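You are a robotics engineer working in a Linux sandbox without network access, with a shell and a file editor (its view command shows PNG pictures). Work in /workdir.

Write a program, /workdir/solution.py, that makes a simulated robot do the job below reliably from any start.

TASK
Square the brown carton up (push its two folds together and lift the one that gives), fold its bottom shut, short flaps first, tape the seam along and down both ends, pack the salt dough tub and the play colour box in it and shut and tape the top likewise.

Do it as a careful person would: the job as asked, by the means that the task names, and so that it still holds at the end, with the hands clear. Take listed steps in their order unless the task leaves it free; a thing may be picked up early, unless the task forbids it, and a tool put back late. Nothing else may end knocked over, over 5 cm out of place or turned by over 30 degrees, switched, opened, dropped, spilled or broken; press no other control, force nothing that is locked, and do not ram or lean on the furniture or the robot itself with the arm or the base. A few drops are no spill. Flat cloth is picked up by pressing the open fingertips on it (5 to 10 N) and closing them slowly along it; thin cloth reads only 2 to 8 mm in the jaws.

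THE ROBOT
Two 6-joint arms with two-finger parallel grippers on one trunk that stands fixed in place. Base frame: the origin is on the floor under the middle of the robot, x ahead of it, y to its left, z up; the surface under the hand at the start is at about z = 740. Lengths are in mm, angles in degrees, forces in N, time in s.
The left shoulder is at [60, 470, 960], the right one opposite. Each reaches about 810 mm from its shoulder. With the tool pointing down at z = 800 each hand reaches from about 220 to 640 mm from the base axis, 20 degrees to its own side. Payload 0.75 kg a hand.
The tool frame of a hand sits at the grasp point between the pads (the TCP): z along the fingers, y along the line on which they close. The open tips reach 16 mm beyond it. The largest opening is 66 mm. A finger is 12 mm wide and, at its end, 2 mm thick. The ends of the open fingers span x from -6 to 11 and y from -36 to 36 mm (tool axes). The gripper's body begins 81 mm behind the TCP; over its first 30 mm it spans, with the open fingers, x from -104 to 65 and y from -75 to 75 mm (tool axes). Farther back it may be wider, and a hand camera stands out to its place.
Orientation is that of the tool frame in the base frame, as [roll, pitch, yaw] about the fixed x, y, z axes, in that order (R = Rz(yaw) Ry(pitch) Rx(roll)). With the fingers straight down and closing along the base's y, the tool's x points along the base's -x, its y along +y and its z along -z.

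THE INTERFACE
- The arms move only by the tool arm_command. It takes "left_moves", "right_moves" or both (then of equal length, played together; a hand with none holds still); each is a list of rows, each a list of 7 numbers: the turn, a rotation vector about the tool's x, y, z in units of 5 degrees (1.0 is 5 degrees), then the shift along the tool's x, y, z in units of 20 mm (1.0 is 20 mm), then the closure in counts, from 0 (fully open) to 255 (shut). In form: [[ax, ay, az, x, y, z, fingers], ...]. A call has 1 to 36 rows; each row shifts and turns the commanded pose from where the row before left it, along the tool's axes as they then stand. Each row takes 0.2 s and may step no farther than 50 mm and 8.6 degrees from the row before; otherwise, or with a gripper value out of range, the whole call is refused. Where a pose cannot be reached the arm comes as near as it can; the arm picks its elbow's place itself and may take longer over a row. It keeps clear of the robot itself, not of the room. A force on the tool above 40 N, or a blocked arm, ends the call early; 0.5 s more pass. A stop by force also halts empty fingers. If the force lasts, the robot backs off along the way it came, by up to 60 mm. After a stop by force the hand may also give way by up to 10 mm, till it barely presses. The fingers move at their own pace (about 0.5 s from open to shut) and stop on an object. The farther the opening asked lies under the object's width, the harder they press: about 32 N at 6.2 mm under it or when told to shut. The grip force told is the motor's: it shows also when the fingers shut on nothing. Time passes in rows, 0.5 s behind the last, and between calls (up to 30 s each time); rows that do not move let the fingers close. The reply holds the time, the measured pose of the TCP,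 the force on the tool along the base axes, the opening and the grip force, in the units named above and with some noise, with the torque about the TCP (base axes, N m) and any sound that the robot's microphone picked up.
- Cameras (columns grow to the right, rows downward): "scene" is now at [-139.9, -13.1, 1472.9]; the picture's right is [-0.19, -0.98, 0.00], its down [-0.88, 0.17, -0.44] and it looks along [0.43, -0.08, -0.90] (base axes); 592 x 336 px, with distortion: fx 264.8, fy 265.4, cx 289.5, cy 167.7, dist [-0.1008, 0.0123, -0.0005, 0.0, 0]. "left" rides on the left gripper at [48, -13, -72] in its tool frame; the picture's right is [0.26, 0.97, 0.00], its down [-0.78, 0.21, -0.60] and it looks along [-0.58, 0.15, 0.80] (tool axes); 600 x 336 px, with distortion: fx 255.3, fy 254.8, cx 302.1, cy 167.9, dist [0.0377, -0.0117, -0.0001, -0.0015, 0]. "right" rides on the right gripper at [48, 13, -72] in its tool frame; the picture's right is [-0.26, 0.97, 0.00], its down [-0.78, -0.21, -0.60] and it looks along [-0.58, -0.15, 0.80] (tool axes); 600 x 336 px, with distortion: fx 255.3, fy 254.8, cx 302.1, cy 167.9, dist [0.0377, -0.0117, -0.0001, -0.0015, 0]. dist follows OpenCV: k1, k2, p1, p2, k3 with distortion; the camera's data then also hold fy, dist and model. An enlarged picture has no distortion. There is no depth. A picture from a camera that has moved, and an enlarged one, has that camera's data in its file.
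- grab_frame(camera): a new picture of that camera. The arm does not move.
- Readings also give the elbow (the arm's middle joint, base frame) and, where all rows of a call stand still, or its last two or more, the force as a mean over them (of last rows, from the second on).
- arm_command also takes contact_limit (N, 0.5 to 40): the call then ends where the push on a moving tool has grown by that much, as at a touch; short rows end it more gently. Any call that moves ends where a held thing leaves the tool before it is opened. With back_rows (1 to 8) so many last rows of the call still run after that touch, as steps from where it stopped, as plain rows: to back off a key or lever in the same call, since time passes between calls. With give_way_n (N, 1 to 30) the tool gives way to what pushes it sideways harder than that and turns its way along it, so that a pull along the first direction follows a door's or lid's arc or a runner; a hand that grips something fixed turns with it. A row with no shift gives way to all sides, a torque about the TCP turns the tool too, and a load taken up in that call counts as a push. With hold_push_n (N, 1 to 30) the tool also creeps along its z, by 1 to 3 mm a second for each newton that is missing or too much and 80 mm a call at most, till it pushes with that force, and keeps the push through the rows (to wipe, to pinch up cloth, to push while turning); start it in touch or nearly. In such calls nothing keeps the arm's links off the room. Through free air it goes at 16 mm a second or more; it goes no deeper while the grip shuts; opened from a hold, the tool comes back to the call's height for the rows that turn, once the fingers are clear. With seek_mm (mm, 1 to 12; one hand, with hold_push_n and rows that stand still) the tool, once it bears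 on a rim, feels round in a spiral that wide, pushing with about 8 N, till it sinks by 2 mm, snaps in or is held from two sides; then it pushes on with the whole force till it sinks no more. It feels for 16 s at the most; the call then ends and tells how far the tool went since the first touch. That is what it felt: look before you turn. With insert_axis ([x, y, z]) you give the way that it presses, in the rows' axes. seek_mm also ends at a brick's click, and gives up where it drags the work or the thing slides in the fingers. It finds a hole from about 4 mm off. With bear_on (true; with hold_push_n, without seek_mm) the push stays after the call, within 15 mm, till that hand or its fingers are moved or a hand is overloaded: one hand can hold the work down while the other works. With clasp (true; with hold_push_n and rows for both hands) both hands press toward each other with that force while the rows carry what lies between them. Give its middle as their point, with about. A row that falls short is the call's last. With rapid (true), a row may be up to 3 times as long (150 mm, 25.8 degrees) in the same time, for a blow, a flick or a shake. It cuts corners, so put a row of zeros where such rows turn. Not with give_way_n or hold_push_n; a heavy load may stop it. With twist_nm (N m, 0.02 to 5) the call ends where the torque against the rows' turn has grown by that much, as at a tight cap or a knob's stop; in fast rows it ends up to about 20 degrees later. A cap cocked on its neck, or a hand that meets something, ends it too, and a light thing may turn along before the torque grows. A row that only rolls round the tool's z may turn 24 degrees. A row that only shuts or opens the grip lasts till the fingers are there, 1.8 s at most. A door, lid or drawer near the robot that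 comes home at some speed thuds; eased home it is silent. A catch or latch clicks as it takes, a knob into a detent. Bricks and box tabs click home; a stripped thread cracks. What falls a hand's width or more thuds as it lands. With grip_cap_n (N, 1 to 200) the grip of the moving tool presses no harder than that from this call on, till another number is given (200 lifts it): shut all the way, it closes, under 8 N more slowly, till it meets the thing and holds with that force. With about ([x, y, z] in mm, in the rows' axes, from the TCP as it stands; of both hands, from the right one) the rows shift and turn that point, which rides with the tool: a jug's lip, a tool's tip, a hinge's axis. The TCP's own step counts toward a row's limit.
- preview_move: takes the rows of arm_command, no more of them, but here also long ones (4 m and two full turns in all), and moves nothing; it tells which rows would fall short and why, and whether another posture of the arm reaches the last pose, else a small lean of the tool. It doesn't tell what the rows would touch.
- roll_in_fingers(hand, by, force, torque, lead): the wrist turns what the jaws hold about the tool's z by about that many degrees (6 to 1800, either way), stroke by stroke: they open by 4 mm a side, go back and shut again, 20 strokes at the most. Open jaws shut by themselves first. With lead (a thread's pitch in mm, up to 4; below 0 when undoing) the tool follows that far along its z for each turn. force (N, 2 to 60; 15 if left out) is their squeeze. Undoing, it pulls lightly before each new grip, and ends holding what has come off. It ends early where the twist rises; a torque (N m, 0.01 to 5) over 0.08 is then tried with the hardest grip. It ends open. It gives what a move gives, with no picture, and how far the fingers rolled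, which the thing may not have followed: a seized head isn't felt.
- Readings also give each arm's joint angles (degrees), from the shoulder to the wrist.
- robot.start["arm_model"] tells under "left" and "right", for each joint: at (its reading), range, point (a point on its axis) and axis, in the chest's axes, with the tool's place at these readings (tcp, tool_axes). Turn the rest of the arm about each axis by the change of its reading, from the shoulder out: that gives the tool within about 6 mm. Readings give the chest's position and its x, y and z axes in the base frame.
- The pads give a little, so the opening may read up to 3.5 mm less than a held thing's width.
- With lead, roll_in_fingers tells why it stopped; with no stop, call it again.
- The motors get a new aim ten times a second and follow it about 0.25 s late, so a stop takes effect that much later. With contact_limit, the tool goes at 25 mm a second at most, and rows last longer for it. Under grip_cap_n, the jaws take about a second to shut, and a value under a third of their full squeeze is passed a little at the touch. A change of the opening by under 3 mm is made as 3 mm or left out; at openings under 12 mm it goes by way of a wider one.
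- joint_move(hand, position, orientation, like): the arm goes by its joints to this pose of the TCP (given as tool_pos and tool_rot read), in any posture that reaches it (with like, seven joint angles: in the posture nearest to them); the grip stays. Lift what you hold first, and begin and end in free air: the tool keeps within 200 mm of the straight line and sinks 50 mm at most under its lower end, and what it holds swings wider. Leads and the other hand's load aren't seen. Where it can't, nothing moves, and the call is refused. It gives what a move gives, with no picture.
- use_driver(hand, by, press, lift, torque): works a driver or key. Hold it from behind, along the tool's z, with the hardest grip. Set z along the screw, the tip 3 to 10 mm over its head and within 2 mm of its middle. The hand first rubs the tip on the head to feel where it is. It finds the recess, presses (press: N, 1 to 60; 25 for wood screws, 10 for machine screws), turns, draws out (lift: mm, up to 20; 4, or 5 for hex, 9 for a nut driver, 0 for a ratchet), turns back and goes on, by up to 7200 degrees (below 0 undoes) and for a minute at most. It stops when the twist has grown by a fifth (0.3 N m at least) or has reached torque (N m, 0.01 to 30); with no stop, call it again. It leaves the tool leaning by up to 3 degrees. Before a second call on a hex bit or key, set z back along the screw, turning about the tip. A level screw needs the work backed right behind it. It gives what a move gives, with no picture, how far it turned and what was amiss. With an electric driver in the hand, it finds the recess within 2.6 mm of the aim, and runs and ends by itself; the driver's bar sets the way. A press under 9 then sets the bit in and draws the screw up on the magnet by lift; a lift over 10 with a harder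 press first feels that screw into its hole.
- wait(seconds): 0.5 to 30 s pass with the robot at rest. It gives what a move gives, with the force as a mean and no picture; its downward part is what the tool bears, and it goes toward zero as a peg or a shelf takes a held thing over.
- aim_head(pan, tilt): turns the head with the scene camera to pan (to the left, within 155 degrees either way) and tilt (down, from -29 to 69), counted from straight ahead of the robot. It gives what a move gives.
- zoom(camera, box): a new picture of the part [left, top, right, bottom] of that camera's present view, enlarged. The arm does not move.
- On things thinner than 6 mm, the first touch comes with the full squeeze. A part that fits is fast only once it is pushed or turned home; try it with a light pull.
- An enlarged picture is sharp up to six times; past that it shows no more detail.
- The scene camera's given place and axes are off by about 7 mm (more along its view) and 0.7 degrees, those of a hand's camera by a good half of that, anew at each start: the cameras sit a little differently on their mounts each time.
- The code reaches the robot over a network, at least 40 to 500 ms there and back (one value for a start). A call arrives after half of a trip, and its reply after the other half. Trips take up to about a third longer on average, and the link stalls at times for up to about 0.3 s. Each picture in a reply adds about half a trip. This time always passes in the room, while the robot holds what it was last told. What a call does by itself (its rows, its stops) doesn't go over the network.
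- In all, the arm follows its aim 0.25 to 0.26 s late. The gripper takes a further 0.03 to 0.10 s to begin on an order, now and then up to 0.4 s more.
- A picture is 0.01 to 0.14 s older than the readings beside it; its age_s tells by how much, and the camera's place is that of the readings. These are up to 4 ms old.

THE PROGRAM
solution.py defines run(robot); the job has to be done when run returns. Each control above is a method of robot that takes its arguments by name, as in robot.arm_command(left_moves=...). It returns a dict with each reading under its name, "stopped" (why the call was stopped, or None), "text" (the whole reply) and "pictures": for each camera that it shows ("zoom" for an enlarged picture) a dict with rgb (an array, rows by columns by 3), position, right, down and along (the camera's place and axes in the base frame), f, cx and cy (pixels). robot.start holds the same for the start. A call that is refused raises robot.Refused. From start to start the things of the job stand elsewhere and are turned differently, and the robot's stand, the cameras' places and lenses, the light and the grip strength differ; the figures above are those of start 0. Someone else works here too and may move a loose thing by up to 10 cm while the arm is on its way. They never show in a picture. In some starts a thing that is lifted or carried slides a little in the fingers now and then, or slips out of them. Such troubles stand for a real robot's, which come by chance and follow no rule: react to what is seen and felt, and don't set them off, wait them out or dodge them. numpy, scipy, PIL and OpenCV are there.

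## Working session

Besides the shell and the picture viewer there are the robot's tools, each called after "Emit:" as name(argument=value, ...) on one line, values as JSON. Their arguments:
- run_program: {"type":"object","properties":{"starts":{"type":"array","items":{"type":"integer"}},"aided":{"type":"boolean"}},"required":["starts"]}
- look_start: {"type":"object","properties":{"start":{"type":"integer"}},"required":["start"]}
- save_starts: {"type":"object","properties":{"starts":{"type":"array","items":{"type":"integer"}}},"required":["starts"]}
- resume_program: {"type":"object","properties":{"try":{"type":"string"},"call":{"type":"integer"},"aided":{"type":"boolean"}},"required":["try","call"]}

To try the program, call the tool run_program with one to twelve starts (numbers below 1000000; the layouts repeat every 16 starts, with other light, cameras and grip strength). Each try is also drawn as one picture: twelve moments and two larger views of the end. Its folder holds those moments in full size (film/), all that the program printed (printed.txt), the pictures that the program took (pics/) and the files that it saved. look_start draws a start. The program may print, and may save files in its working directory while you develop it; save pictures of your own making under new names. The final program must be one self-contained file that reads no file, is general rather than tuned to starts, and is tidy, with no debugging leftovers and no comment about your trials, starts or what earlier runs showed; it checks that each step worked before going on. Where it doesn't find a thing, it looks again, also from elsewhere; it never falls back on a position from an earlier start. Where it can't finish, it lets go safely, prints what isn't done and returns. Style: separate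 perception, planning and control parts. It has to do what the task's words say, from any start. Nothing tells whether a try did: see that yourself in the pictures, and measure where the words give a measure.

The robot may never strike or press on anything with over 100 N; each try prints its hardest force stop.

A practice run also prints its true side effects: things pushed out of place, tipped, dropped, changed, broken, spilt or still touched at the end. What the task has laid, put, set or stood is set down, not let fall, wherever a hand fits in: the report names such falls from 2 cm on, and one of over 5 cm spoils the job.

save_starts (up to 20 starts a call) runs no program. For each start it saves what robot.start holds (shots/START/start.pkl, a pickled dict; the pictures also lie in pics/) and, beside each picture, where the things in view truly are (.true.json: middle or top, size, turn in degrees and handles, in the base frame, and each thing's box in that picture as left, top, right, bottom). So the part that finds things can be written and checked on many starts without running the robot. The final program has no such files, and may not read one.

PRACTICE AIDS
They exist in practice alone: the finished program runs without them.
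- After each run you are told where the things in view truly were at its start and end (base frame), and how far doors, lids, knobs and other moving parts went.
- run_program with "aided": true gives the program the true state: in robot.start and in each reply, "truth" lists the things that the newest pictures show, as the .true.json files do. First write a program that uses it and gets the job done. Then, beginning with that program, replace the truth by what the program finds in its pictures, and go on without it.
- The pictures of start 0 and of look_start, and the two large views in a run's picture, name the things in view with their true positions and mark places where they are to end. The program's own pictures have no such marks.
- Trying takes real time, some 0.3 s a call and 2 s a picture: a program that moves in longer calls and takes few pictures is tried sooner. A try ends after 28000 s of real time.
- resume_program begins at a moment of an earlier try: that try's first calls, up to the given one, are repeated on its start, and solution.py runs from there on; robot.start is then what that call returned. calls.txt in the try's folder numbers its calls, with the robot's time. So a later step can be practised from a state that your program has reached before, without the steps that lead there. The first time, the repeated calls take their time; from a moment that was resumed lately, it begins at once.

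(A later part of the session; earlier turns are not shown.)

```bash
cd /workdir/src && cat a_base.py d_things.py b_control.py
```

```text
"""Square up a flat carton, shut and tape its bottom, pack it, shut and tape its top."""
from copy import copy
from itertools import combinations, product

import cv2
import numpy as np
from scipy.optimize import least_squares, minimize
from scipy.sparse import coo_matrix
from scipy.sparse.csgraph import connected_components
from scipy.spatial.transform import Rotation

# ======================================================================== geometry

X, Y, Z = np.eye(3)
HANDS = ('left', 'right')


class Failed(Exception):
    """A step did not work and cannot be made good."""


def vec(*values):
    return np.array(values, float)


def unit(v):
    v = np.asarray(v, float)
    return v / np.linalg.norm(v)


def sind(a):
    return np.sin(np.radians(a))


def cosd(a):
    return np.cos(np.radians(a))


def wrap(angle, period=360.0):
    return (angle + period / 2) % period - period / 2


def turn(rotvec):
    """Rotation matrix of a rotation vector given in degrees."""
    return Rotation.from_rotvec(np.radians(np.asarray(rotvec, float))).as_matrix()


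def rotvec(R):
    return np.degrees(Rotation.from_matrix(R).as_rotvec())


def frame(z, y):
    """Orientation whose z axis is z and whose y axis is as near to y as can be."""
    z = unit(z)
    y = unit(np.asarray(y, float) - z * np.dot(y, z))
    return np.column_stack([np.cross(y, z), y, z])


class Pose:
    """A rigid placement: position p in mm and orientation R."""

    def __init__(self, p=(0, 0, 0), R=np.eye(3)):
        self.p, self.R = np.array(p, float), np.array(R, float)

    def __call__(self, *local):
        return self.p + self.R @ np.ravel(local)

    def __mul__(self, other):
        return Pose(self(other.p), self.R @ other.R)

    def __add__(self, shift):
        return Pose(self.p + np.asarray(shift, float), self.R)

    def __sub__(self, shift):
        return self + -np.asarray(shift, float)

    def inverse(self):
        return Pose(-self.R.T @ self.p, self.R.T)

    def turned(self, rotation, centre):
        R = turn(rotation)
        return Pose(centre + R @ (self.p - centre), R @ self.R)

    def toward(self, other, share):
        return Pose(self.p + (other.p - self.p) * share,
                    self.R @ turn(rotvec(self.R.T @ other.R) * share))


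DOWN = frame(-Z, Y)
TIP = vec(0, 0, 16)


def at(point, R, local=TIP):
    """The tool pose that puts a point of the tool at a point of the room."""
    return Pose(np.asarray(point, float) - R @ np.asarray(local, float), R)


# ======================================================================== arm model

SHOULDER = {'left': vec(60, 470, 960), 'right': vec(60, -470, 960)}
UPPER_ARM, FOREARM, HAND, ELBOW_BEND = 305.9, 300.0, 199.7, 11.23
MIRROR = {'left': vec(-1, 1, 1, -1, 1, -1), 'right': np.ones(6)}
JOINT_LOW = vec(-175, -104, 2, -175, -105, -175)
JOINT_HIGH = vec(175, 70, 178, 175, 126, 175)
STIFFNESS = vec(85, 300, 250, 200, 200, 15) * np.pi / 180
PLAY_FIXED, PLAY_PER_LEVER = vec(0.32, 0.19, 0.55, 0.2, 0.15, 0.36), vec(0, 1.55, 0, 0, 0, 0)
SAG_PER_LEVER = vec(0, 3.05, 2.0, 4.8, 2.0, 0)
MASS_SHARES = np.array([[0, 0.35, 0, 0, 0, 0], [0, 0.25, 0.5, 0, 0, 0], [0, 0.4, 0.5, 1, 1, 0]])


def about_z(a):
    c, s = cosd(a), sind(a)
    return np.array([[c, -s, 0], [s, c, 0], [0, 0, 1]])


def about_y(a):
    c, s = cosd(a), sind(a)
    return np.array([[c, 0, s], [0, 1, 0], [-s, 0, c]])


def forward(hand, q):
    """Tool pose, joint axes and a point on each axis at the joint angles q."""
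    waist = about_z(q[0])
    upper = waist @ about_y(q[1])
    fore = upper @ about_y(q[2])
    rolled = fore @ about_z(q[3])
    pitched = rolled @ about_y(q[4])
    tool = pitched @ about_z(q[5])
    base = SHOULDER[hand]
    elbow = base + upper @ vec(sind(ELBOW_BEND), 0, cosd(ELBOW_BEND)) * UPPER_ARM
    wrist = elbow + fore[:, 2] * FOREARM
    axes = np.array([Z, waist[:, 1], waist[:, 1], fore[:, 2], rolled[:, 1], tool[:, 2]])
    return Pose(wrist + tool[:, 2] * HAND, tool), axes, np.array([base, base, elbow, wrist, wrist, wrist])


def inverse(hand, pose, near=None):
    """Joint angles for a tool pose, in the wrist posture nearest to near; None if out of reach."""
    w = pose.p - pose.R[:, 2] * HAND - SHOULDER[hand]
    cos_elbow = (w @ w - UPPER_ARM ** 2 - FOREARM ** 2) / (2 * UPPER_ARM * FOREARM)
    if abs(cos_elbow) > 1:
        return None
    elbow = np.degrees(np.arccos(cos_elbow))
    waist = np.degrees(np.arctan2(w[1], w[0]))
    shoulder = np.degrees(np.arctan2(np.hypot(w[0], w[1]), w[2])
                          - np.arctan2(FOREARM * sind(elbow), UPPER_ARM + FOREARM * cosd(elbow))) - ELBOW_BEND
    M = (about_z(waist) @ about_y(shoulder + elbow + ELBOW_BEND)).T @ pose.R
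    roll, pitch, spin = np.degrees([np.arctan2(M[1, 2], M[0, 2]), np.arccos(np.clip(M[2, 2], -1, 1)),
                                    np.arctan2(M[2, 1], -M[2, 0])])
    q = vec(waist, shoulder, elbow + ELBOW_BEND, roll, pitch, spin)
    if near is None:
        return q
    flipped = vec(*q[:3], wrap(roll + 180), -pitch, wrap(spin + 180))
    return min((q, flipped), key=lambda c: np.abs(wrap(c - near)).sum())


def joint_margin(hand, pose, near=None):
    """Degrees left to the nearest joint limit or to the stretched elbow; below zero if out of reach."""
    q = inverse(hand, pose, near)
    if q is None:
        return -99.0
    return min((q - JOINT_LOW).min(), (JOINT_HIGH - q).min(), q[2] - ELBOW_BEND - 8)


def yielding(hand, q, push):
    """How far each joint trails its command: by load when the tool exerts push, and by friction."""
    pose, axes, points = forward(hand, q)
    moment = lambda place, force: np.einsum('ij,ij->i', axes, np.cross((place - points) / 1000, force))
    masses = points[2], points[3], points[3] + pose.R[:, 2] * 100
    lever = sum(share * moment(place, -Z) for share, place in zip(MASS_SHARES, masses))
    return moment(pose.p, push) / STIFFNESS - SAG_PER_LEVER * lever, PLAY_FIXED + PLAY_PER_LEVER * np.abs(lever)


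# ======================================================================== the things' shapes

TABLE = 740.0
LENGTH, WIDTH, HEIGHT, FLAP, BOARD = 200.0, 140.0, 96.0, 70.0, 3.5
TUB_RADIUS, TUB_HEIGHT, BOX_SIZE = 28.0, 63.0, vec(95, 45, 50)
ROLLER, ROLLER_RADIUS = vec(137.5, -54.5, 0), 12.0


def block(low, high):
    return np.array([[x, y, z] for x in (low[0], high[0]) for y in (low[1], high[1]) for z in (low[2], high[2])], float)


def cylinder(x, y, radius, low, high):
    return np.array([[x + radius * cosd(a), y + radius * sind(a), z] for a in range(0, 360, 15) for z in (low, high)])


def placed(pose, solids):
    return [solid @ pose.R.T + pose.p for solid in solids]


def upright(x, y, yaw=0.0, z=TABLE):
    return Pose((x, y, z), about_z(yaw))


def heading(pose):
    return np.degrees(np.arctan2(pose.R[1, 0], pose.R[0, 0]))


class Thing:
    """A thing that lies on the table: its body, and the coloured parts that it is known by."""

    def __init__(self, name, body, colours, marks, anchor, symmetry, zone, printed=False):
        self.name, self.body, self.colours, self.marks = name, body, colours, marks or body
        self.anchor, self.symmetry, self.zone, self.printed = vec(*anchor), symmetry, zone, printed


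TUB = Thing('salt dough tub', [cylinder(0, 0, TUB_RADIUS, 0, TUB_HEIGHT)], ['purple'],
            [cylinder(0, 0, TUB_RADIUS, TUB_HEIGHT - 9, TUB_HEIGHT)], (0, 0, 60), None, 'left')
BOX = Thing('play colour box', [block(BOX_SIZE * (-0.5, -0.5, 0), BOX_SIZE * (0.5, 0.5, 1))], ['yellow'],
            None, (0, 0, 28), 180, 'left', printed=True)
FLAT_CARTON = Thing('brown carton', [block((-118, -240, 3), (118, 100, 9))], ['card'], None, (0, -70, 6), 180, 'middle')
GUN_MIDDLE = 29.0
GUN_RED = [block((-154, -28, -16), (-32, -8, 16)), cylinder(30, 7.5, 35.5, 25, 28)]
GUN_ROLL = [cylinder(30, 7.5, 52, -24, 26)]
GUN_NOSE = [block((76, -67, -29), (150, -30, 25))]
GUN = Thing('tape gun', placed(Pose(GUN_MIDDLE * Z), GUN_RED + GUN_ROLL + GUN_NOSE), ['red'],
            placed(Pose(GUN_MIDDLE * Z), GUN_RED), (-93, -18, 33), 360, 'right')


def lying_tube(angle):
    """The carton on its front wall, its side walls raised by angle, in the flat carton's frame."""
    up, out = vec(0, -cosd(angle), sind(angle)), vec(0, sind(angle), cosd(angle)) * BOARD
    left, right = vec(0, LENGTH / 2, BOARD), vec(0, -LENGTH / 2, BOARD)
    section = [left - BOARD * Z, left + out, right - BOARD * Z, right - out]
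    section += [point + WIDTH * up for point in (left + BOARD * Z, left + out, right + BOARD * Z, right - out)]
    return [np.array([point + x * X for point in section for x in (-HEIGHT / 2 - FLAP, HEIGHT / 2 + FLAP)])]


def carton_block(low, high):
    """The outside of the squared carton between two heights over its middle."""
    return block((-LENGTH / 2 - BOARD, -WIDTH / 2 - BOARD, low), (LENGTH / 2 + BOARD, WIDTH / 2 + BOARD, high))


LID, RIM = HEIGHT / 2 + BOARD / 2, HEIGHT / 2 + FLAP


# ======================================================================== control

OPEN, SHUT = 0, 255
RESTING_FORCE, SINKING_FORCE = vec(0, 0, -1.7), 4.5


class Arm:
    """What the program knows of one arm: its aim, its command and the play in its joints."""

    def __init__(self, hand, reading):
        self.hand, self.zero = hand, np.zeros(6)
        self.read(reading)
        self.closure, self.push = OPEN if self.opening > 60 else SHUT, np.zeros(3)
        self.rebase()

    def read(self, reading):
        get = lambda name: np.array(reading[f'{self.hand}_{name}'], float)
        told = Pose(get('tool_pos'), Rotation.from_euler('xyz', get('tool_rot'), degrees=True).as_matrix())
        self.force, self.opening = get('wrist_force'), float(get('opening'))
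        self.q = get('joint angles')[[0, 1, 3, 4, 5, 6]] * MIRROR[self.hand] + self.zero
        self.pose = forward(self.hand, self.q)[0] * self.told(self.q).inverse() * told

    def told(self, q):
        """The pose that the motors tell, and must be told, when the joints truly stand at q."""
        return forward(self.hand, q - self.zero)[0]

    def felt_command(self):
        """Where the command must stand, to judge by the measured pose and the motors' force."""
        q = self.measured_joints()
        return self.told(q + yielding(self.hand, q, RESTING_FORCE - self.force)[0])

    def measured_joints(self):
        q = inverse(self.hand, self.pose, self.q)
        return self.q if q is None else q

    def rebase(self, command=None):
        """Aim at the measured pose, after the robot has set its command by itself."""
        self.aim, self.q_aim, self.trim = self.pose, self.measured_joints(), np.zeros(6)
        self.command, self.unsure = command or self.felt_command(), command is None
        lead, friction = yielding(self.hand, self.q_aim, self.push)
        q = inverse(self.hand, self.command, self.q_aim)
        self.play = np.zeros(6) if q is None else np.clip(wrap(q + self.zero - self.q_aim - lead) / friction, -1, 1)

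    def row_to(self, aim):
        """One row that brings the tool to aim, allowing for load and friction in the joints."""
        q = inverse(self.hand, aim, self.q_aim)
        if q is None:
            raise Failed(f'the {self.hand} hand cannot reach {aim.p.round()}')
        self.play = np.clip(self.play + wrap(q - self.q_aim) / 0.15, -1, 1)
        self.aim, self.q_aim = aim, q
        lead, friction = yielding(self.hand, q, self.push)
        return self.row(self.told(q + lead + friction * self.play + self.trim))

    def row(self, command):
        """The row that takes the command there, or as far that way as a row may go."""
        step = self.command.inverse() * command
        shift, spin = step.p, rotvec(step.R)
        shift = shift * min(1, 49.5 / max(np.linalg.norm(shift), 1e-9))
        spin = spin * min(1, 8.5 / max(np.linalg.norm(spin), 1e-9))
        self.command = self.command * Pose(shift, turn(spin))
        return [*map(float, spin / 5), *map(float, shift / 20), int(self.closure)]

    def point(self, local=TIP):
        return self.pose(local)


class Rig:
    """The robot's two arms and its cameras."""

    def __init__(self, robot):
        self.robot = robot
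        self.arms = {hand: Arm(hand, robot.start) for hand in HANDS}
        self.left, self.right = self.arms['left'], self.arms['right']
        self.reply = self.readings = robot.start

    def call(self, name, **arguments):
        self.reply = getattr(self.robot, name)(**arguments)
        if 'left_tool_pos' in self.reply:
            self.readings = self.reply
            for arm in self.arms.values():
                arm.read(self.reply)
        return self.reply

    def set_zeros(self, calibration):
        for hand, arm in self.arms.items():
            arm.zero = calibration.joints(hand)
            arm.read(self.readings)
            arm.rebase(arm.command)

    def swing(self, arm, pose):
        """Go to a pose by the joints, through free air."""
        q = inverse(arm.hand, pose)
        if q is None:
            raise Failed(f'the {arm.hand} hand cannot reach {pose.p.round()}')
        command = arm.told(q + yielding(arm.hand, q, arm.push)[0])
        self.call('joint_move', hand=arm.hand, position=command.p.tolist(),
                  orientation=Rotation.from_matrix(command.R).as_euler('xyz', degrees=True).tolist(),
                  like=np.insert(q * MIRROR[arm.hand], 2, 0).tolist())
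        arm.rebase(None if self.reply['stopped'] else command)

    def move(self, paths, step=30.0, spin=6.0, ease=True, **options):
        """Lead one arm or both through lists of poses, in step with each other. True unless stopped."""
        paths = {arm: [path] if isinstance(path, Pose) else list(path) for arm, path in paths.items()}
        legs = max(len(path) for path in paths.values())
        last = {arm: arm.aim for arm in paths}
        moments = []
        for leg in range(legs):
            goal = {arm: path[min(leg, len(path) - 1)] for arm, path in paths.items()}
            length = max(max(np.linalg.norm(goal[arm].p - last[arm].p) / step,
                             np.linalg.norm(rotvec(last[arm].R.T @ goal[arm].R)) / spin) for arm in paths)
            count = max(1, int(np.ceil(length - 1e-6)))
            shares = list(np.arange(1, count + 1) / count)
            if ease and leg == legs - 1 and length * step / count > 12:
                shares.insert(-1, 1 - 0.2 / count)
            moments += [{arm: last[arm].toward(goal[arm], share) for arm in paths} for share in shares]
            last = goal
        return all(self.play(moments[i:i + 36], **options) for i in range(0, len(moments), 36))

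    def travel(self, goals, **options):
        """Go straight to far poses, each wrist turning the way round that its joints allow."""
        paths = {}
        for arm, goal in goals.items():
            q = inverse(arm.hand, goal)
            if q is None:
                raise Failed(f'the {arm.hand} hand cannot reach {goal.p.round()}')
            paths[arm] = [at(arm.aim(TIP) + (goal(TIP) - arm.aim(TIP)) * share,
                             forward(arm.hand, arm.q_aim + (q - arm.q_aim) * share)[0].R) for share in (1 / 3, 2 / 3, 1)]
        return self.move(paths, **options)

    def play(self, moments, **options):
        """Send one call's worth of aims. True unless the call ended early or fell short."""
        rows = {f'{arm.hand}_moves': [arm.row_to(moment[arm]) for moment in moments] for arm in moments[0]}
        reply = self.call('arm_command', **rows, **options)
        short = [arm for arm in moments[0] if f'{arm.hand} hand out of reach' in reply['text']]
        for arm in self.arms.values() if reply['stopped'] and "row's line" not in reply['stopped'] else ():
            arm.rebase()
        for arm in moments[0] if reply['stopped'] else short:
            arm.rebase()
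        return not reply['stopped'] and not short

    def resync(self, arm):
        """In free air, tell the arm its command anew if a stop has left that uncertain."""
        if arm.unsure:
            self.swing(arm, arm.aim)

    def settle(self, *arms, within=1.5, tries=3):
        """Trim the joints till the tool rests where it is aimed."""
        for _ in range(tries):
            off = [arm for arm in arms if np.linalg.norm(arm.point() - arm.aim(TIP)) > within]
            if not off:
                break
            for arm in off:
                error = wrap(arm.q_aim - arm.measured_joints())
                wrong = np.abs(error) > 0.07
                back = wrong & (error * arm.play < 0)
                arm.trim += np.where(wrong, error, 0)
                arm.play = np.where(back, np.sign(error) * 0.7, arm.play)
            self.play([{arm: arm.aim for arm in off}])

    def grip(self, arm, closure, **options):
        arm.closure = closure
        self.call('arm_command', **{f'{arm.hand}_moves': [[0, 0, 0, 0, 0, 0, int(closure)]]}, **options)
        return arm.opening

    def press(self, arm, push):
        """Stand still and exert this force."""
        arm.push = np.array(push, float)
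        return self.move({arm: [arm.aim, arm.aim]})

    def touch(self, arm, depth, force=3.5):
        """Sink straight down, by depth at the most, till the tool meets something. True if it did."""
        friction_to_come = max(0.0, SINKING_FORCE - arm.push[2] - arm.force[2])
        rows = [arm.row(arm.command - 4 * Z) for _ in range(int(np.ceil(depth / 4)))]
        stopped = self.call('arm_command', **{f'{arm.hand}_moves': rows}, contact_limit=force + friction_to_come)['stopped']
        if not stopped:
            arm.rebase(arm.command)
        elif "row's line" in stopped:
            arm.rebase(arm.command + (arm.felt_command().p - arm.command.p) * Z)
        else:
            arm.rebase()
        arm.unsure = True
        return bool(stopped)
```

```bash
cd /workdir/src && cat h_job.py z_run.py g_plan.py
```

```text
# ======================================================================== the job

GRIP_FORCE = 20
WIDTHS = {TUB: 53.0, BOX: 44.0, GUN: 21.0}


class Job:
    """The steps of the job, each with its check."""

    def __init__(self, robot):
        self.rig = Rig(robot)
        self.left, self.right = self.rig.left, self.rig.right
        self.eyes = Eyes(self.rig)
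        self.places = {}

    # ---- getting to know the room

    def calibrate(self):
        """Take pictures from many sides, to learn where the hands and the cameras truly are."""
        rig, eyes = self.rig, self.eyes
        for arm in (self.left, self.right):
            rig.swing(arm, posture(arm.hand, ASIDE))
        rig.call('aim_head', pan=0, tilt=52)
        shots = [eyes.shot('scene', (x, y, x + 210, y + 119)) for x, y in ((190, 60), (190, 140), (60, 80), (320, 90))]
        for shift in (0, 6):
            for arm in (self.left, self.right):
                for q in VIEWPOINTS:
                    rig.swing(arm, posture(arm.hand, q - vec(shift, shift, 0, 0, 0, 0)))
                    shots.append(eyes.shot(arm.hand))
                rig.swing(arm, posture(arm.hand, ASIDE))
            if eyes.calibrate(shots):
                return rig.set_zeros(eyes.calibration)
        raise Failed('the cameras show too little to place the hands by')

    def survey(self):
        for thing in (FLAT_CARTON, GUN, TUB, BOX):
            self.find(thing)
        self.map = self.eyes.table_map(self.places)
        self.stations = Stations(self.room(*self.places), self.places[GUN])
        for arm in (self.left, self.right):
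            self.rig.swing(arm, REST[arm.hand])

    def room(self, *without):
        return Room(self.map, {thing: place for thing, place in self.places.items() if thing not in without})

    def find(self, thing):
        """Find a thing on the table: from the head, and failing that from the hands."""
        place = self.eyes.find(thing, near=self.places.get(thing))
        for arm, q in product((self.left, self.right), VIEWPOINTS[[4, 5]]):
            if place is None and arm.opening > 60:
                back = arm.aim
                self.rig.swing(arm, posture(arm.hand, q))
                place = self.eyes.find(thing, arm.hand) or self.eyes.find(thing)
                self.rig.swing(arm, back)
        if place is None:
            raise Failed(f'the {thing.name} is not to be seen')
        self.places[thing] = place
        return place

    def rest(self, *arms):
        """Raise these hands and take them out of the head's sight of the work."""
        for arm in arms:
            arm.push = np.zeros(3)
        self.rig.move({arm: arm.aim + max(0, 900 - arm.aim(TIP)[2]) * Z for arm in arms})
        self.rig.travel({arm: REST[arm.hand] for arm in arms})
        for arm in arms:
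            self.rig.resync(arm)

    # ---- taking and setting down the tub and the box

    def pick(self, arm, thing, tilts):
        """Grip the tub or the box where it stands. Gives the grip's tilt, or None if the fingers found nothing."""
        rig, place = self.rig, self.places[thing]
        arm.closure = OPEN
        for _ in range(4):
            ease, tilt, grip = best_grip(self.room(thing, FLAT_CARTON), arm.hand, thing, place, tilts)
            if ease < 0:
                return None
            rig.travel({arm: grip + HOVER + 30 * grip.R[:, 0]})
            seen = self.eyes.find(thing, arm.hand, place) or self.find(thing)
            moved, place = np.linalg.norm(seen.p - place.p), seen
            self.places[thing] = place
            if moved < 15:
                break
        grip = min((pose for _, pose in grips(thing, place, [tilt])), key=lambda pose: np.linalg.norm(pose.R - grip.R))
        rig.move({arm: [grip + HOVER, grip + 45 * Z]})
        if rig.move({arm: grip}, step=5, contact_limit=20):
            rig.settle(arm)
            if abs(rig.grip(arm, SHUT, grip_cap_n=GRIP_FORCE) - WIDTHS[thing]) < 6:
                return tilt
        self.let_go(arm)
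        return None

    def holds(self, arm, thing):
        return abs(arm.opening - WIDTHS[thing]) < 8

    def let_go(self, arm, rise=HOVER):
        arm.push = np.zeros(3)
        self.rig.grip(arm, OPEN, grip_cap_n=200)
        self.rig.move({arm: arm.aim + rise})

    def set_down(self, arm, pose):
        """Lower what the hand holds till it stands."""
        self.rig.move({arm: pose + 14 * Z}, step=15)
        self.rig.settle(arm)
        self.rig.touch(arm, 22)

    def park(self, thing):
        """Stand the tub or the box where the left hand reaches it and the carton will not."""
        for slack in (0, 8, 12, 16, 20):
            place, room = self.find(thing), self.room(thing, FLAT_CARTON)
            ease, tilt, _ = best_grip(room, 'left', thing, place)
            upright_enough = abs(tilt) <= (20 if thing is TUB else 0)
            if ease > max(0, 5 - slack) and upright_enough and parking_margin(room, self.stations, thing, place) > 2 - slack:
                return
            arm = self.left if ease > 0 else self.right
            tilt = self.pick(arm, thing, (0, 20, -20, 35))
            if tilt is not None:
                place, room = self.places[thing], self.room(thing)
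                options = ((spot, best_grip(room, arm.hand, thing, spot, [tilt]))
                           for spot in spots(room, self.stations, thing, place, midway=arm is self.right))
                spot, (_, _, grip) = next((option for option in options if option[1][0] > 5), (place, (0, 0, arm.aim)))
                lift = carrying_height(self.room(thing, FLAT_CARTON), thing, place, spot) * Z
                if self.rig.move({arm: arm.aim + lift}, step=15) and self.rig.travel({arm: grip + lift}, step=20):
                    self.set_down(arm, grip)
                    self.places[thing] = spot
                elif self.holds(arm, thing):
                    self.rig.touch(arm, lift[2] + 10)
                self.let_go(arm)
            self.rest(arm)
        raise Failed(f'the {thing.name} cannot be moved out of the way')

    def make_room(self):
        self.park(TUB)
        self.park(BOX)

    # ---- squaring the carton up

    def slide_carton(self):
        """Slide the flat carton, under the fingertips, to where both hands can work on it."""
        rig, goal = self.rig, self.stations.squaring
        for _ in range(5):
            place = self.find(FLAT_CARTON)
            if np.linalg.norm(place.p - goal.p) < 18 and abs(wrap(heading(place))) < 5:
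                return
            room = self.room(FLAT_CARTON)
            route = sliding_route(room, place, goal)
            grips = {rig.arms[hand]: grip for hand, grip in sliding_grips(room, [place] + route).items()}
            for arm in grips:
                arm.closure = OPEN
            rig.travel({arm: place * grip + 120 * Z for arm, grip in grips.items()})
            rig.move({arm: place * grip + 15 * Z for arm, grip in grips.items()})
            if all(rig.touch(arm, 30) for arm in grips):
                grips = {arm: grip + (arm.aim.p - (place * grip).p) * Z for arm, grip in grips.items()}
                for pose in route:
                    for arm, grip in grips.items():
                        way = (pose * grip).p - arm.aim.p
                        arm.push = (way / max(np.linalg.norm(way), 5) * 4.5 - 11 * Z) / len(grips)
                    rig.move({arm: pose * grip for arm, grip in grips.items()}, step=8, spin=2, ease=False)
            self.rest(*grips)
        raise Failed('the flat carton cannot be slid into reach of both hands')

    def lift_fold(self, place, angle):
        """Push the carton's two folds together and lift the right one, till the walls lean past upright."""
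        rig, left, right = self.rig, self.left, self.right
        left.closure = right.closure = SHUT
        prop, lifter = tipped(place, -42), tipped(place, 12)
        rig.travel({left: at(place(0, 130, 170), prop), right: at(place(0, -258, 170), lifter)})
        rig.move({left: at(place(0, 117, 20), prop), right: at(place(0, -258, 20), lifter)})
        rig.touch(left, 40)
        rig.touch(right, 40)
        low = {arm: arm.point()[2] - TABLE for arm in (left, right)}
        fold = lambda angle: vec(0, -LENGTH / 2 - BOARD * sind(angle), low[right] - 2) + raised(angle)
        left.push = -2 * Z
        rig.move({left: at(place(0, LENGTH / 2 - 1, low[left]), prop),
                  right: [at(place(0, -258, fold(angle)[2]), lifter), at(place(fold(angle)), lifter)]}, step=8)

        def squeeze(angle):
            way = unit(LENGTH * Y - raised(angle)) * np.interp(angle, (6, 15, 30, 60), (14, 10, 5, 2.5))
            left.push, right.push = place.R @ vec(0, -way[1], -3), place.R @ way

        squeeze(angle)
        rig.move({left: [left.aim] * 2, right: [right.aim] * 2})
        shift = {left: place.inverse()(left.point())[1] - LENGTH / 2, right: (place.inverse()(right.point()) - fold(angle))[1]}
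        held = at(place(0, LENGTH / 2 + shift[left], low[left]), prop)
        for step in (6, 10, 15, 22, 30, 45, 60, 75, 86):
            if step > angle:
                squeeze(step)
                rig.move({left: held, right: at(place(fold(step) + shift[right] * Y), lifter)}, step=10)
        face = vec(0, 6.5, 7)
        hinge = right.point(face) - place.R @ raised(83)
        for step, push in ((87, (0, 2.5, -1)), (94, (0, 2.5, -7))):
            right.push = place.R @ push
            rig.move({right: at(hinge + place.R @ raised(step), tipped(place, 0 if step < 90 else -5), face)}, step=5, spin=3)
        left.push = np.zeros(3)
        rig.move({left: [left.aim + place.R @ vec(0, 25, 8), left.aim + place.R @ vec(0, 60, 190)]})
        right.push = place.R @ vec(0, 1.8, -6)
        rig.move({right: at(hinge + place.R @ raised(105), tipped(place, -4), face)}, step=8, spin=3)
        return place + place.R @ Y * shift[left]

    def overbend(self, place, angle, furthest=141):
        """Lean the walls far past upright by a fingertip on top, so that they spring back to square."""
        rig, left, right = self.rig, self.left, self.right
        left.closure, presser = SHUT, tipped(place, -40)
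        top = lambda angle, rise=0.0: at(place(vec(0, -25, 2 * BOARD + rise) + raised(angle)), presser)
        rig.travel({left: top(angle, 60)})
        rig.move({left: top(angle, 18)})
        if not rig.touch(left, 40):
            return
        rise = left.point()[2] - top(angle)(TIP)[2]
        rig.press(left, place.R @ vec(0, 1.5, -6))
        if right.push.any():
            right.push = np.zeros(3)
            rig.move({right: [right.aim + place.R @ vec(0, -20, 10), right.aim + place.R @ vec(0, -120, 60)]})
        for step in np.linspace(angle, furthest, 5)[1:]:
            left.push = place.R @ vec(0, np.interp(step, (90, 120), (2.5, 0)), -np.interp(step, (100, 140), (8, 4)))
            rig.move({left: top(step, rise)}, step=8)
        rig.call('wait', seconds=6)
        left.push = np.zeros(3)
        rig.move({left: [top(step, rise + 0.15 * (furthest - step)) for step in np.linspace(furthest, 100, 4)[1:]]
                  + [top(90, 35)]}, step=10)

    def square_up(self):
        for _ in range(5):
            place, angle = self.eyes.tube(self.places[FLAT_CARTON])
            if place is None or angle < 9:
                self.slide_carton()
                place, angle = self.places[FLAT_CARTON], 2
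            self.places[FLAT_CARTON] = place
            if abs(angle - 90) < 6:
                return
            if angle < 76:
                place, angle = self.lift_fold(place, angle), 105
            self.overbend(place, angle)
            self.rest(self.left, self.right)
        raise Failed('the carton does not stay square')

    def stand_up(self):
        """Take the lying carton by its upper bottom flap and stand it on its head at the taping station."""
        rig, arm, place = self.rig, self.right, self.places[FLAT_CARTON]
        goal = self.stations.taping + (RIM + 1) * Z
        level = as_standing(place) * flap_pinch()
        grip = level.turned(place.R @ Y * 18, level(TIP))
        arm.closure = OPEN
        rig.swing(arm, grip - 60 * grip.R[:, 2] + 90 * Z)
        rig.move({arm: grip - 50 * grip.R[:, 2]})
        rig.settle(arm)
        rig.move({arm: grip}, step=10)
        rig.grip(arm, SHUT)
        rig.move({arm: [pose * flap_pinch() for pose in raising_route(place, goal)]}, step=12, spin=4)
        rig.settle(arm)
        rig.move({arm: goal * flap_pinch()}, step=4)
        rig.grip(arm, 150)
        rig.move({arm: arm.aim - 80 * arm.aim.R[:, 2]})
        self.rest(arm)
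        self.carton = self.eyes.carton(goal, -RIM, RIM)

    def steps(self):
        return [('look round', self.calibrate), ('find the things', self.survey), ('make room', self.make_room),
                ('slide the carton into reach', self.slide_carton), ('square the carton up', self.square_up),
                ('stand it on its head', self.stand_up)]


def run(robot):
    job = Job(robot)
    steps = job.steps()
    for done, (_, step) in enumerate(steps):
        try:
            step()
        except (Failed, robot.Refused) as trouble:
            print(f'Stopped: {trouble}. Not done: ' + '; '.join(name for name, _ in steps[done:]) + '.')
            return
    print('The carton is packed, and taped at the bottom and the top.')


# ======================================================================== planning

PLATFORM_EDGE, PLATFORM_TOP = 176.0, 833.0
LEAFLET_SLOPE, CLUTTER_TOP = 0.51, TABLE + 78
HOVER = 85 * Z
REST = {'left': at((330, 340, 990), DOWN), 'right': at((330, -400, 990), DOWN)}
ASIDE = vec(-25, -25, 110, 0, 90, -25)
VIEWPOINTS = np.array([[58, 36, 53, -15, 72, 104], [82, 14, 98, -47, 54, 130], [82, 27, 110, -108, 77, -96],
                       [80, 2, 123, -72, 74, -7], [53, 31, 50, -18, 98, 13], [21, -12, 127, 55, 46, -30],
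                       [25, 7, 133, 115, 46, -23], [33, 7, 125, 98, 25, -59]], float)


def posture(hand, q):
    """The tool's pose at joint angles given for the right arm, mirrored for the left."""
    return forward(hand, q * MIRROR[hand])[0]


def stance(yaw, tilt):
    """Fingers down, closing across the direction yaw, their tips ahead of the wrist along it by tilt."""
    return about_z(yaw) @ about_y(-tilt) @ DOWN


def hand_corners(opening):
    """The corners of the gripper's rail, of its two cameras and of the fingers' bulges, in the tool frame."""
    half = opening / 2 + 23
    return np.vstack([block((-25, -75, -100), (25, 75, -69)), block((-104, -21, -120), (-40, 21, -81)),
                      block((35, -25, -88), (65, 25, -62)), block((-18, -half, -29), (18, half, -20))])


def rim(solids):
    """Points all round the footprint of some solids."""
    hull = cv2.convexHull(np.vstack(solids)[:, :2].astype(np.float32))[:, 0].astype(float)
    return np.vstack([np.linspace(a, b, int(np.linalg.norm(b - a) / 12) + 1, endpoint=False)
                      for a, b in zip(hull, np.roll(hull, 1, axis=0))])


class Room:
    """The free space over the table, with some of the job's things standing on it."""

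    def __init__(self, table_map, places):
        self.map, self.edge = table_map, table_map.edge
        taken = table_map.taken.copy()
        for thing, place in places.items():
            for solid in placed(place, thing.body):
                cv2.fillConvexPoly(taken, cv2.convexHull(table_map.cells(solid)[:, ::-1].astype(np.int32)), 1)
        self.distance = table_map.CELL * (cv2.distanceTransform(1 - taken, cv2.DIST_L2, 5)
                                          - cv2.distanceTransform(taken, cv2.DIST_L2, 5))

    def gap(self, points):
        """How far points on the table lie from what stands there."""
        cells = self.map.cells(points)
        return self.distance[cells[..., 0], cells[..., 1]]

    def back(self, low, high):
        """The nearest x at which a leaflet begins between two values of y."""
        first, last = self.map.cells([(0, low), (0, high)])[:, 1]
        return float(self.map.back_line[first:last + 1].min())

    def clearance(self, points):
        """How near the nearest of these points in the air comes to the table, the platform, a leaflet or a thing."""
        x, _, z = points.T
        leaflet = self.map.back_line[self.map.cells(points)[:, 1]] + LEAFLET_SLOPE * (z - TABLE) - x
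        return min((z - TABLE).min(), np.maximum(x - PLATFORM_EDGE, z - PLATFORM_TOP).min(), leaflet.min(),
                   np.maximum(self.gap(points), z - CLUTTER_TOP).min())

    def ease(self, hand, poses, opening=66):
        """How comfortably a hand takes these poses; below zero it cannot."""
        margins = [25.0]
        for pose in poses:
            margins += [1.5 * (joint_margin(hand, pose) - 6), self.clearance(placed(pose, [hand_corners(opening)])[0])]
        return min(margins)


def grips(thing, place, tilts):
    """The tool poses that take the tub or the box from above."""
    yaws = range(0, 360, 20) if thing is TUB else heading(place) + vec(0, 180)
    height = 42 if thing is TUB else 27
    return [(tilt, at(place(0, 0, height), stance(yaw, tilt))) for tilt in tilts for yaw in yaws]


def best_grip(room, hand, thing, place, tilts=(0, 20, -20, 35)):
    """The ease, tilt and tool pose of the best grip of this hand on a thing."""
    def merit(grip):
        tilt, pose = grip
        ease = room.ease(hand, [pose, pose + HOVER])
        return ease - 0.2 * abs(tilt) - (0.03 * abs(inverse(hand, pose)[5]) if ease > 0 else 0)
    tilt, pose = max(grips(thing, place, tilts), key=merit)
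    return room.ease(hand, [pose, pose + HOVER]), tilt, pose


class Stations:
    """Where the carton is squared up, where it is folded and taped, and where it is packed."""

    def __init__(self, room, gun):
        beside_gun = np.vstack(placed(gun, GUN.body))[:, 1].max() + 310
        y = np.clip(beside_gun, -80, 15)
        self.squaring = upright(min(400, room.back(y - 240, y + 100) - 135), y)
        self.taping = upright(min(max(350, room.edge + 88), room.back(-250, 0) - 172), -125, 135)
        self.packing = upright(min(max(345, room.edge + 95), room.back(-70, 130) - 168), 30, 90)

    def spare(self, points):
        """How far points on the table lie from where the carton and the hands will work."""
        x, y = np.moveaxis(points[..., :2] - self.squaring.p[:2], -1, 0)
        return np.minimum.reduce([y - 185, np.maximum(y - 255, abs(x) - 30),
                                  np.maximum(y - 215, np.maximum(-x, x - 110)), points[..., 1] - self.packing.p[1] - 120])


def parking_margin(room, stations, thing, place):
    outline = rim(placed(place, thing.body))
    return min(room.gap(outline).min() - 8, stations.spare(outline).min(), outline[:, 0].min() - room.edge - 4)


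def spots(room, stations, thing, place, midway=False):
    """Places to set a thing down, the best first: out of the way, or midway within both hands' reach."""
    grid = np.stack(np.meshgrid(np.arange(240, 560, 10.0), np.arange(-60, 370, 10.0)), -1).reshape(-1, 2)
    ranked = []
    for yaw in ([0] if thing is TUB else [0, 45, 90, 135]):
        outline = grid[:, None] + rim(placed(upright(0, 0, yaw), thing.body))
        margin = np.minimum(room.gap(outline).min(1) - 8, outline[..., 0].min(1) - room.edge - 4)
        if midway:
            merit = np.minimum(margin, 15) - 0.15 * np.hypot(grid[:, 0] - 300, 2 * grid[:, 1])
        else:
            merit = (np.minimum(np.minimum(margin, stations.spare(outline).min(1)), 20)
                     - 0.02 * np.linalg.norm(grid - place.p[:2], axis=1) - 0.04 * abs(grid[:, 0] - 350))
        ranked += [(merit[i], *grid[i], yaw) for i in np.flatnonzero(margin > 0)]
    return [upright(*entry[1:]) for entry in sorted(ranked, reverse=True)[:60]]


def carrying_height(room, thing, start, end):
    """Just off the table where the way is free, else over all that stands on it."""
    way = np.linspace(start.p, end.p, 30)
    reach = np.linalg.norm(rim(thing.body), axis=1).max()
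    return 18.0 if room.gap(way).min() > reach + 12 else CLUTTER_TOP - TABLE + 10


def sliding_route(room, start, goal):
    """Poses of the flat carton on its way to a goal, each nudged clear of what stands near."""
    centre = FLAT_CARTON.anchor * (1, 1, 0)
    turning = wrap(heading(goal) - heading(start))
    count = int(max(np.linalg.norm(goal(centre) - start(centre)) / 25, abs(turning) / 6)) + 2
    nudges = np.array([(dx, dy, 0) for dx, dy in product(range(-60, 61, 6), repeat=2)], float)
    route, last = [], np.zeros(3)
    for share in np.arange(1, count + 1) / count:
        pose = at(start(centre) + (goal(centre) - start(centre)) * share, start.R @ about_z(turning * share), centre)
        gaps = room.gap(rim(placed(pose, FLAT_CARTON.body)) + nudges[:, None, :2]).min(1)
        merit = np.minimum(gaps, 14) - 0.1 * np.linalg.norm(nudges, axis=1) - 0.1 * np.linalg.norm(nudges - last, axis=1)
        last = nudges[np.argmax(merit)]
        route.append(pose + last)
    return route + [goal]


def sliding_grips(room, route):
    """The hands' poses on the flat carton, in its frame, that serve along a whole route: both hands', or the right one's."""
    def best(hand, y, yaws):
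        def ease(grip):
            return room.ease(hand, [pose * grip + lift for pose in route[::2] + route[-1:] for lift in (0 * Z, 50 * Z)])
        grip = max((at((0, y, 9), stance(yaw, tilt)) for yaw in yaws for tilt in (0, 15, 28, 40)),
                   key=lambda grip: ease(grip) - 20 * grip.R[2, 2])
        return grip if ease(grip) > 0 else None
    both = {'left': best('left', 50, range(-105, -10, 15)), 'right': best('right', -190, range(15, 110, 15))}
    if all(both.values()):
        return both
    alone = best('right', -70, range(-20, 100, 15))
    if alone is None:
        raise Failed('the flat carton lies out of reach')
    return {'right': alone}


def tipped(place, lean):
    """Fingers down and closing along the lying carton's width, their tips ahead toward its left fold by lean."""
    return place.R @ turn((lean, 0, 0)) @ DOWN


def raised(angle):
    """How the top of the lying carton has moved, in its frame, when the side walls stand at angle."""
    return WIDTH * vec(0, -cosd(angle), sind(angle))


def flap_pinch():
    """The right hand's pose on the long flap at -y of the standing carton, in the carton's frame."""
    return at((-15, -WIDTH / 2 - BOARD / 2, HEIGHT / 2 + 39), about_y(-25) @ DOWN)


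def as_standing(place):
    """The frame that the squared, lying carton has when it stands, its end toward the robot being the upper one."""
    return place * Pose((0, 0, WIDTH / 2 + BOARD), np.column_stack([Y, -Z, -X]))


def raising_route(place, goal):
    """Poses of the carton as it is turned up about its far edge and drawn in toward a goal."""
    lying, edge = as_standing(place), place(RIM, 0, 0)
    route = [lying.turned(place.R @ Y * angle, edge) + place.R @ vec(-back, -0.9 * angle, 3 + 0.1 * angle)
             for angle, back in ((15, 30), (30, 77), (50, 150), (70, 192), (90, 235))]
    return route + [goal + 12 * Z]
```

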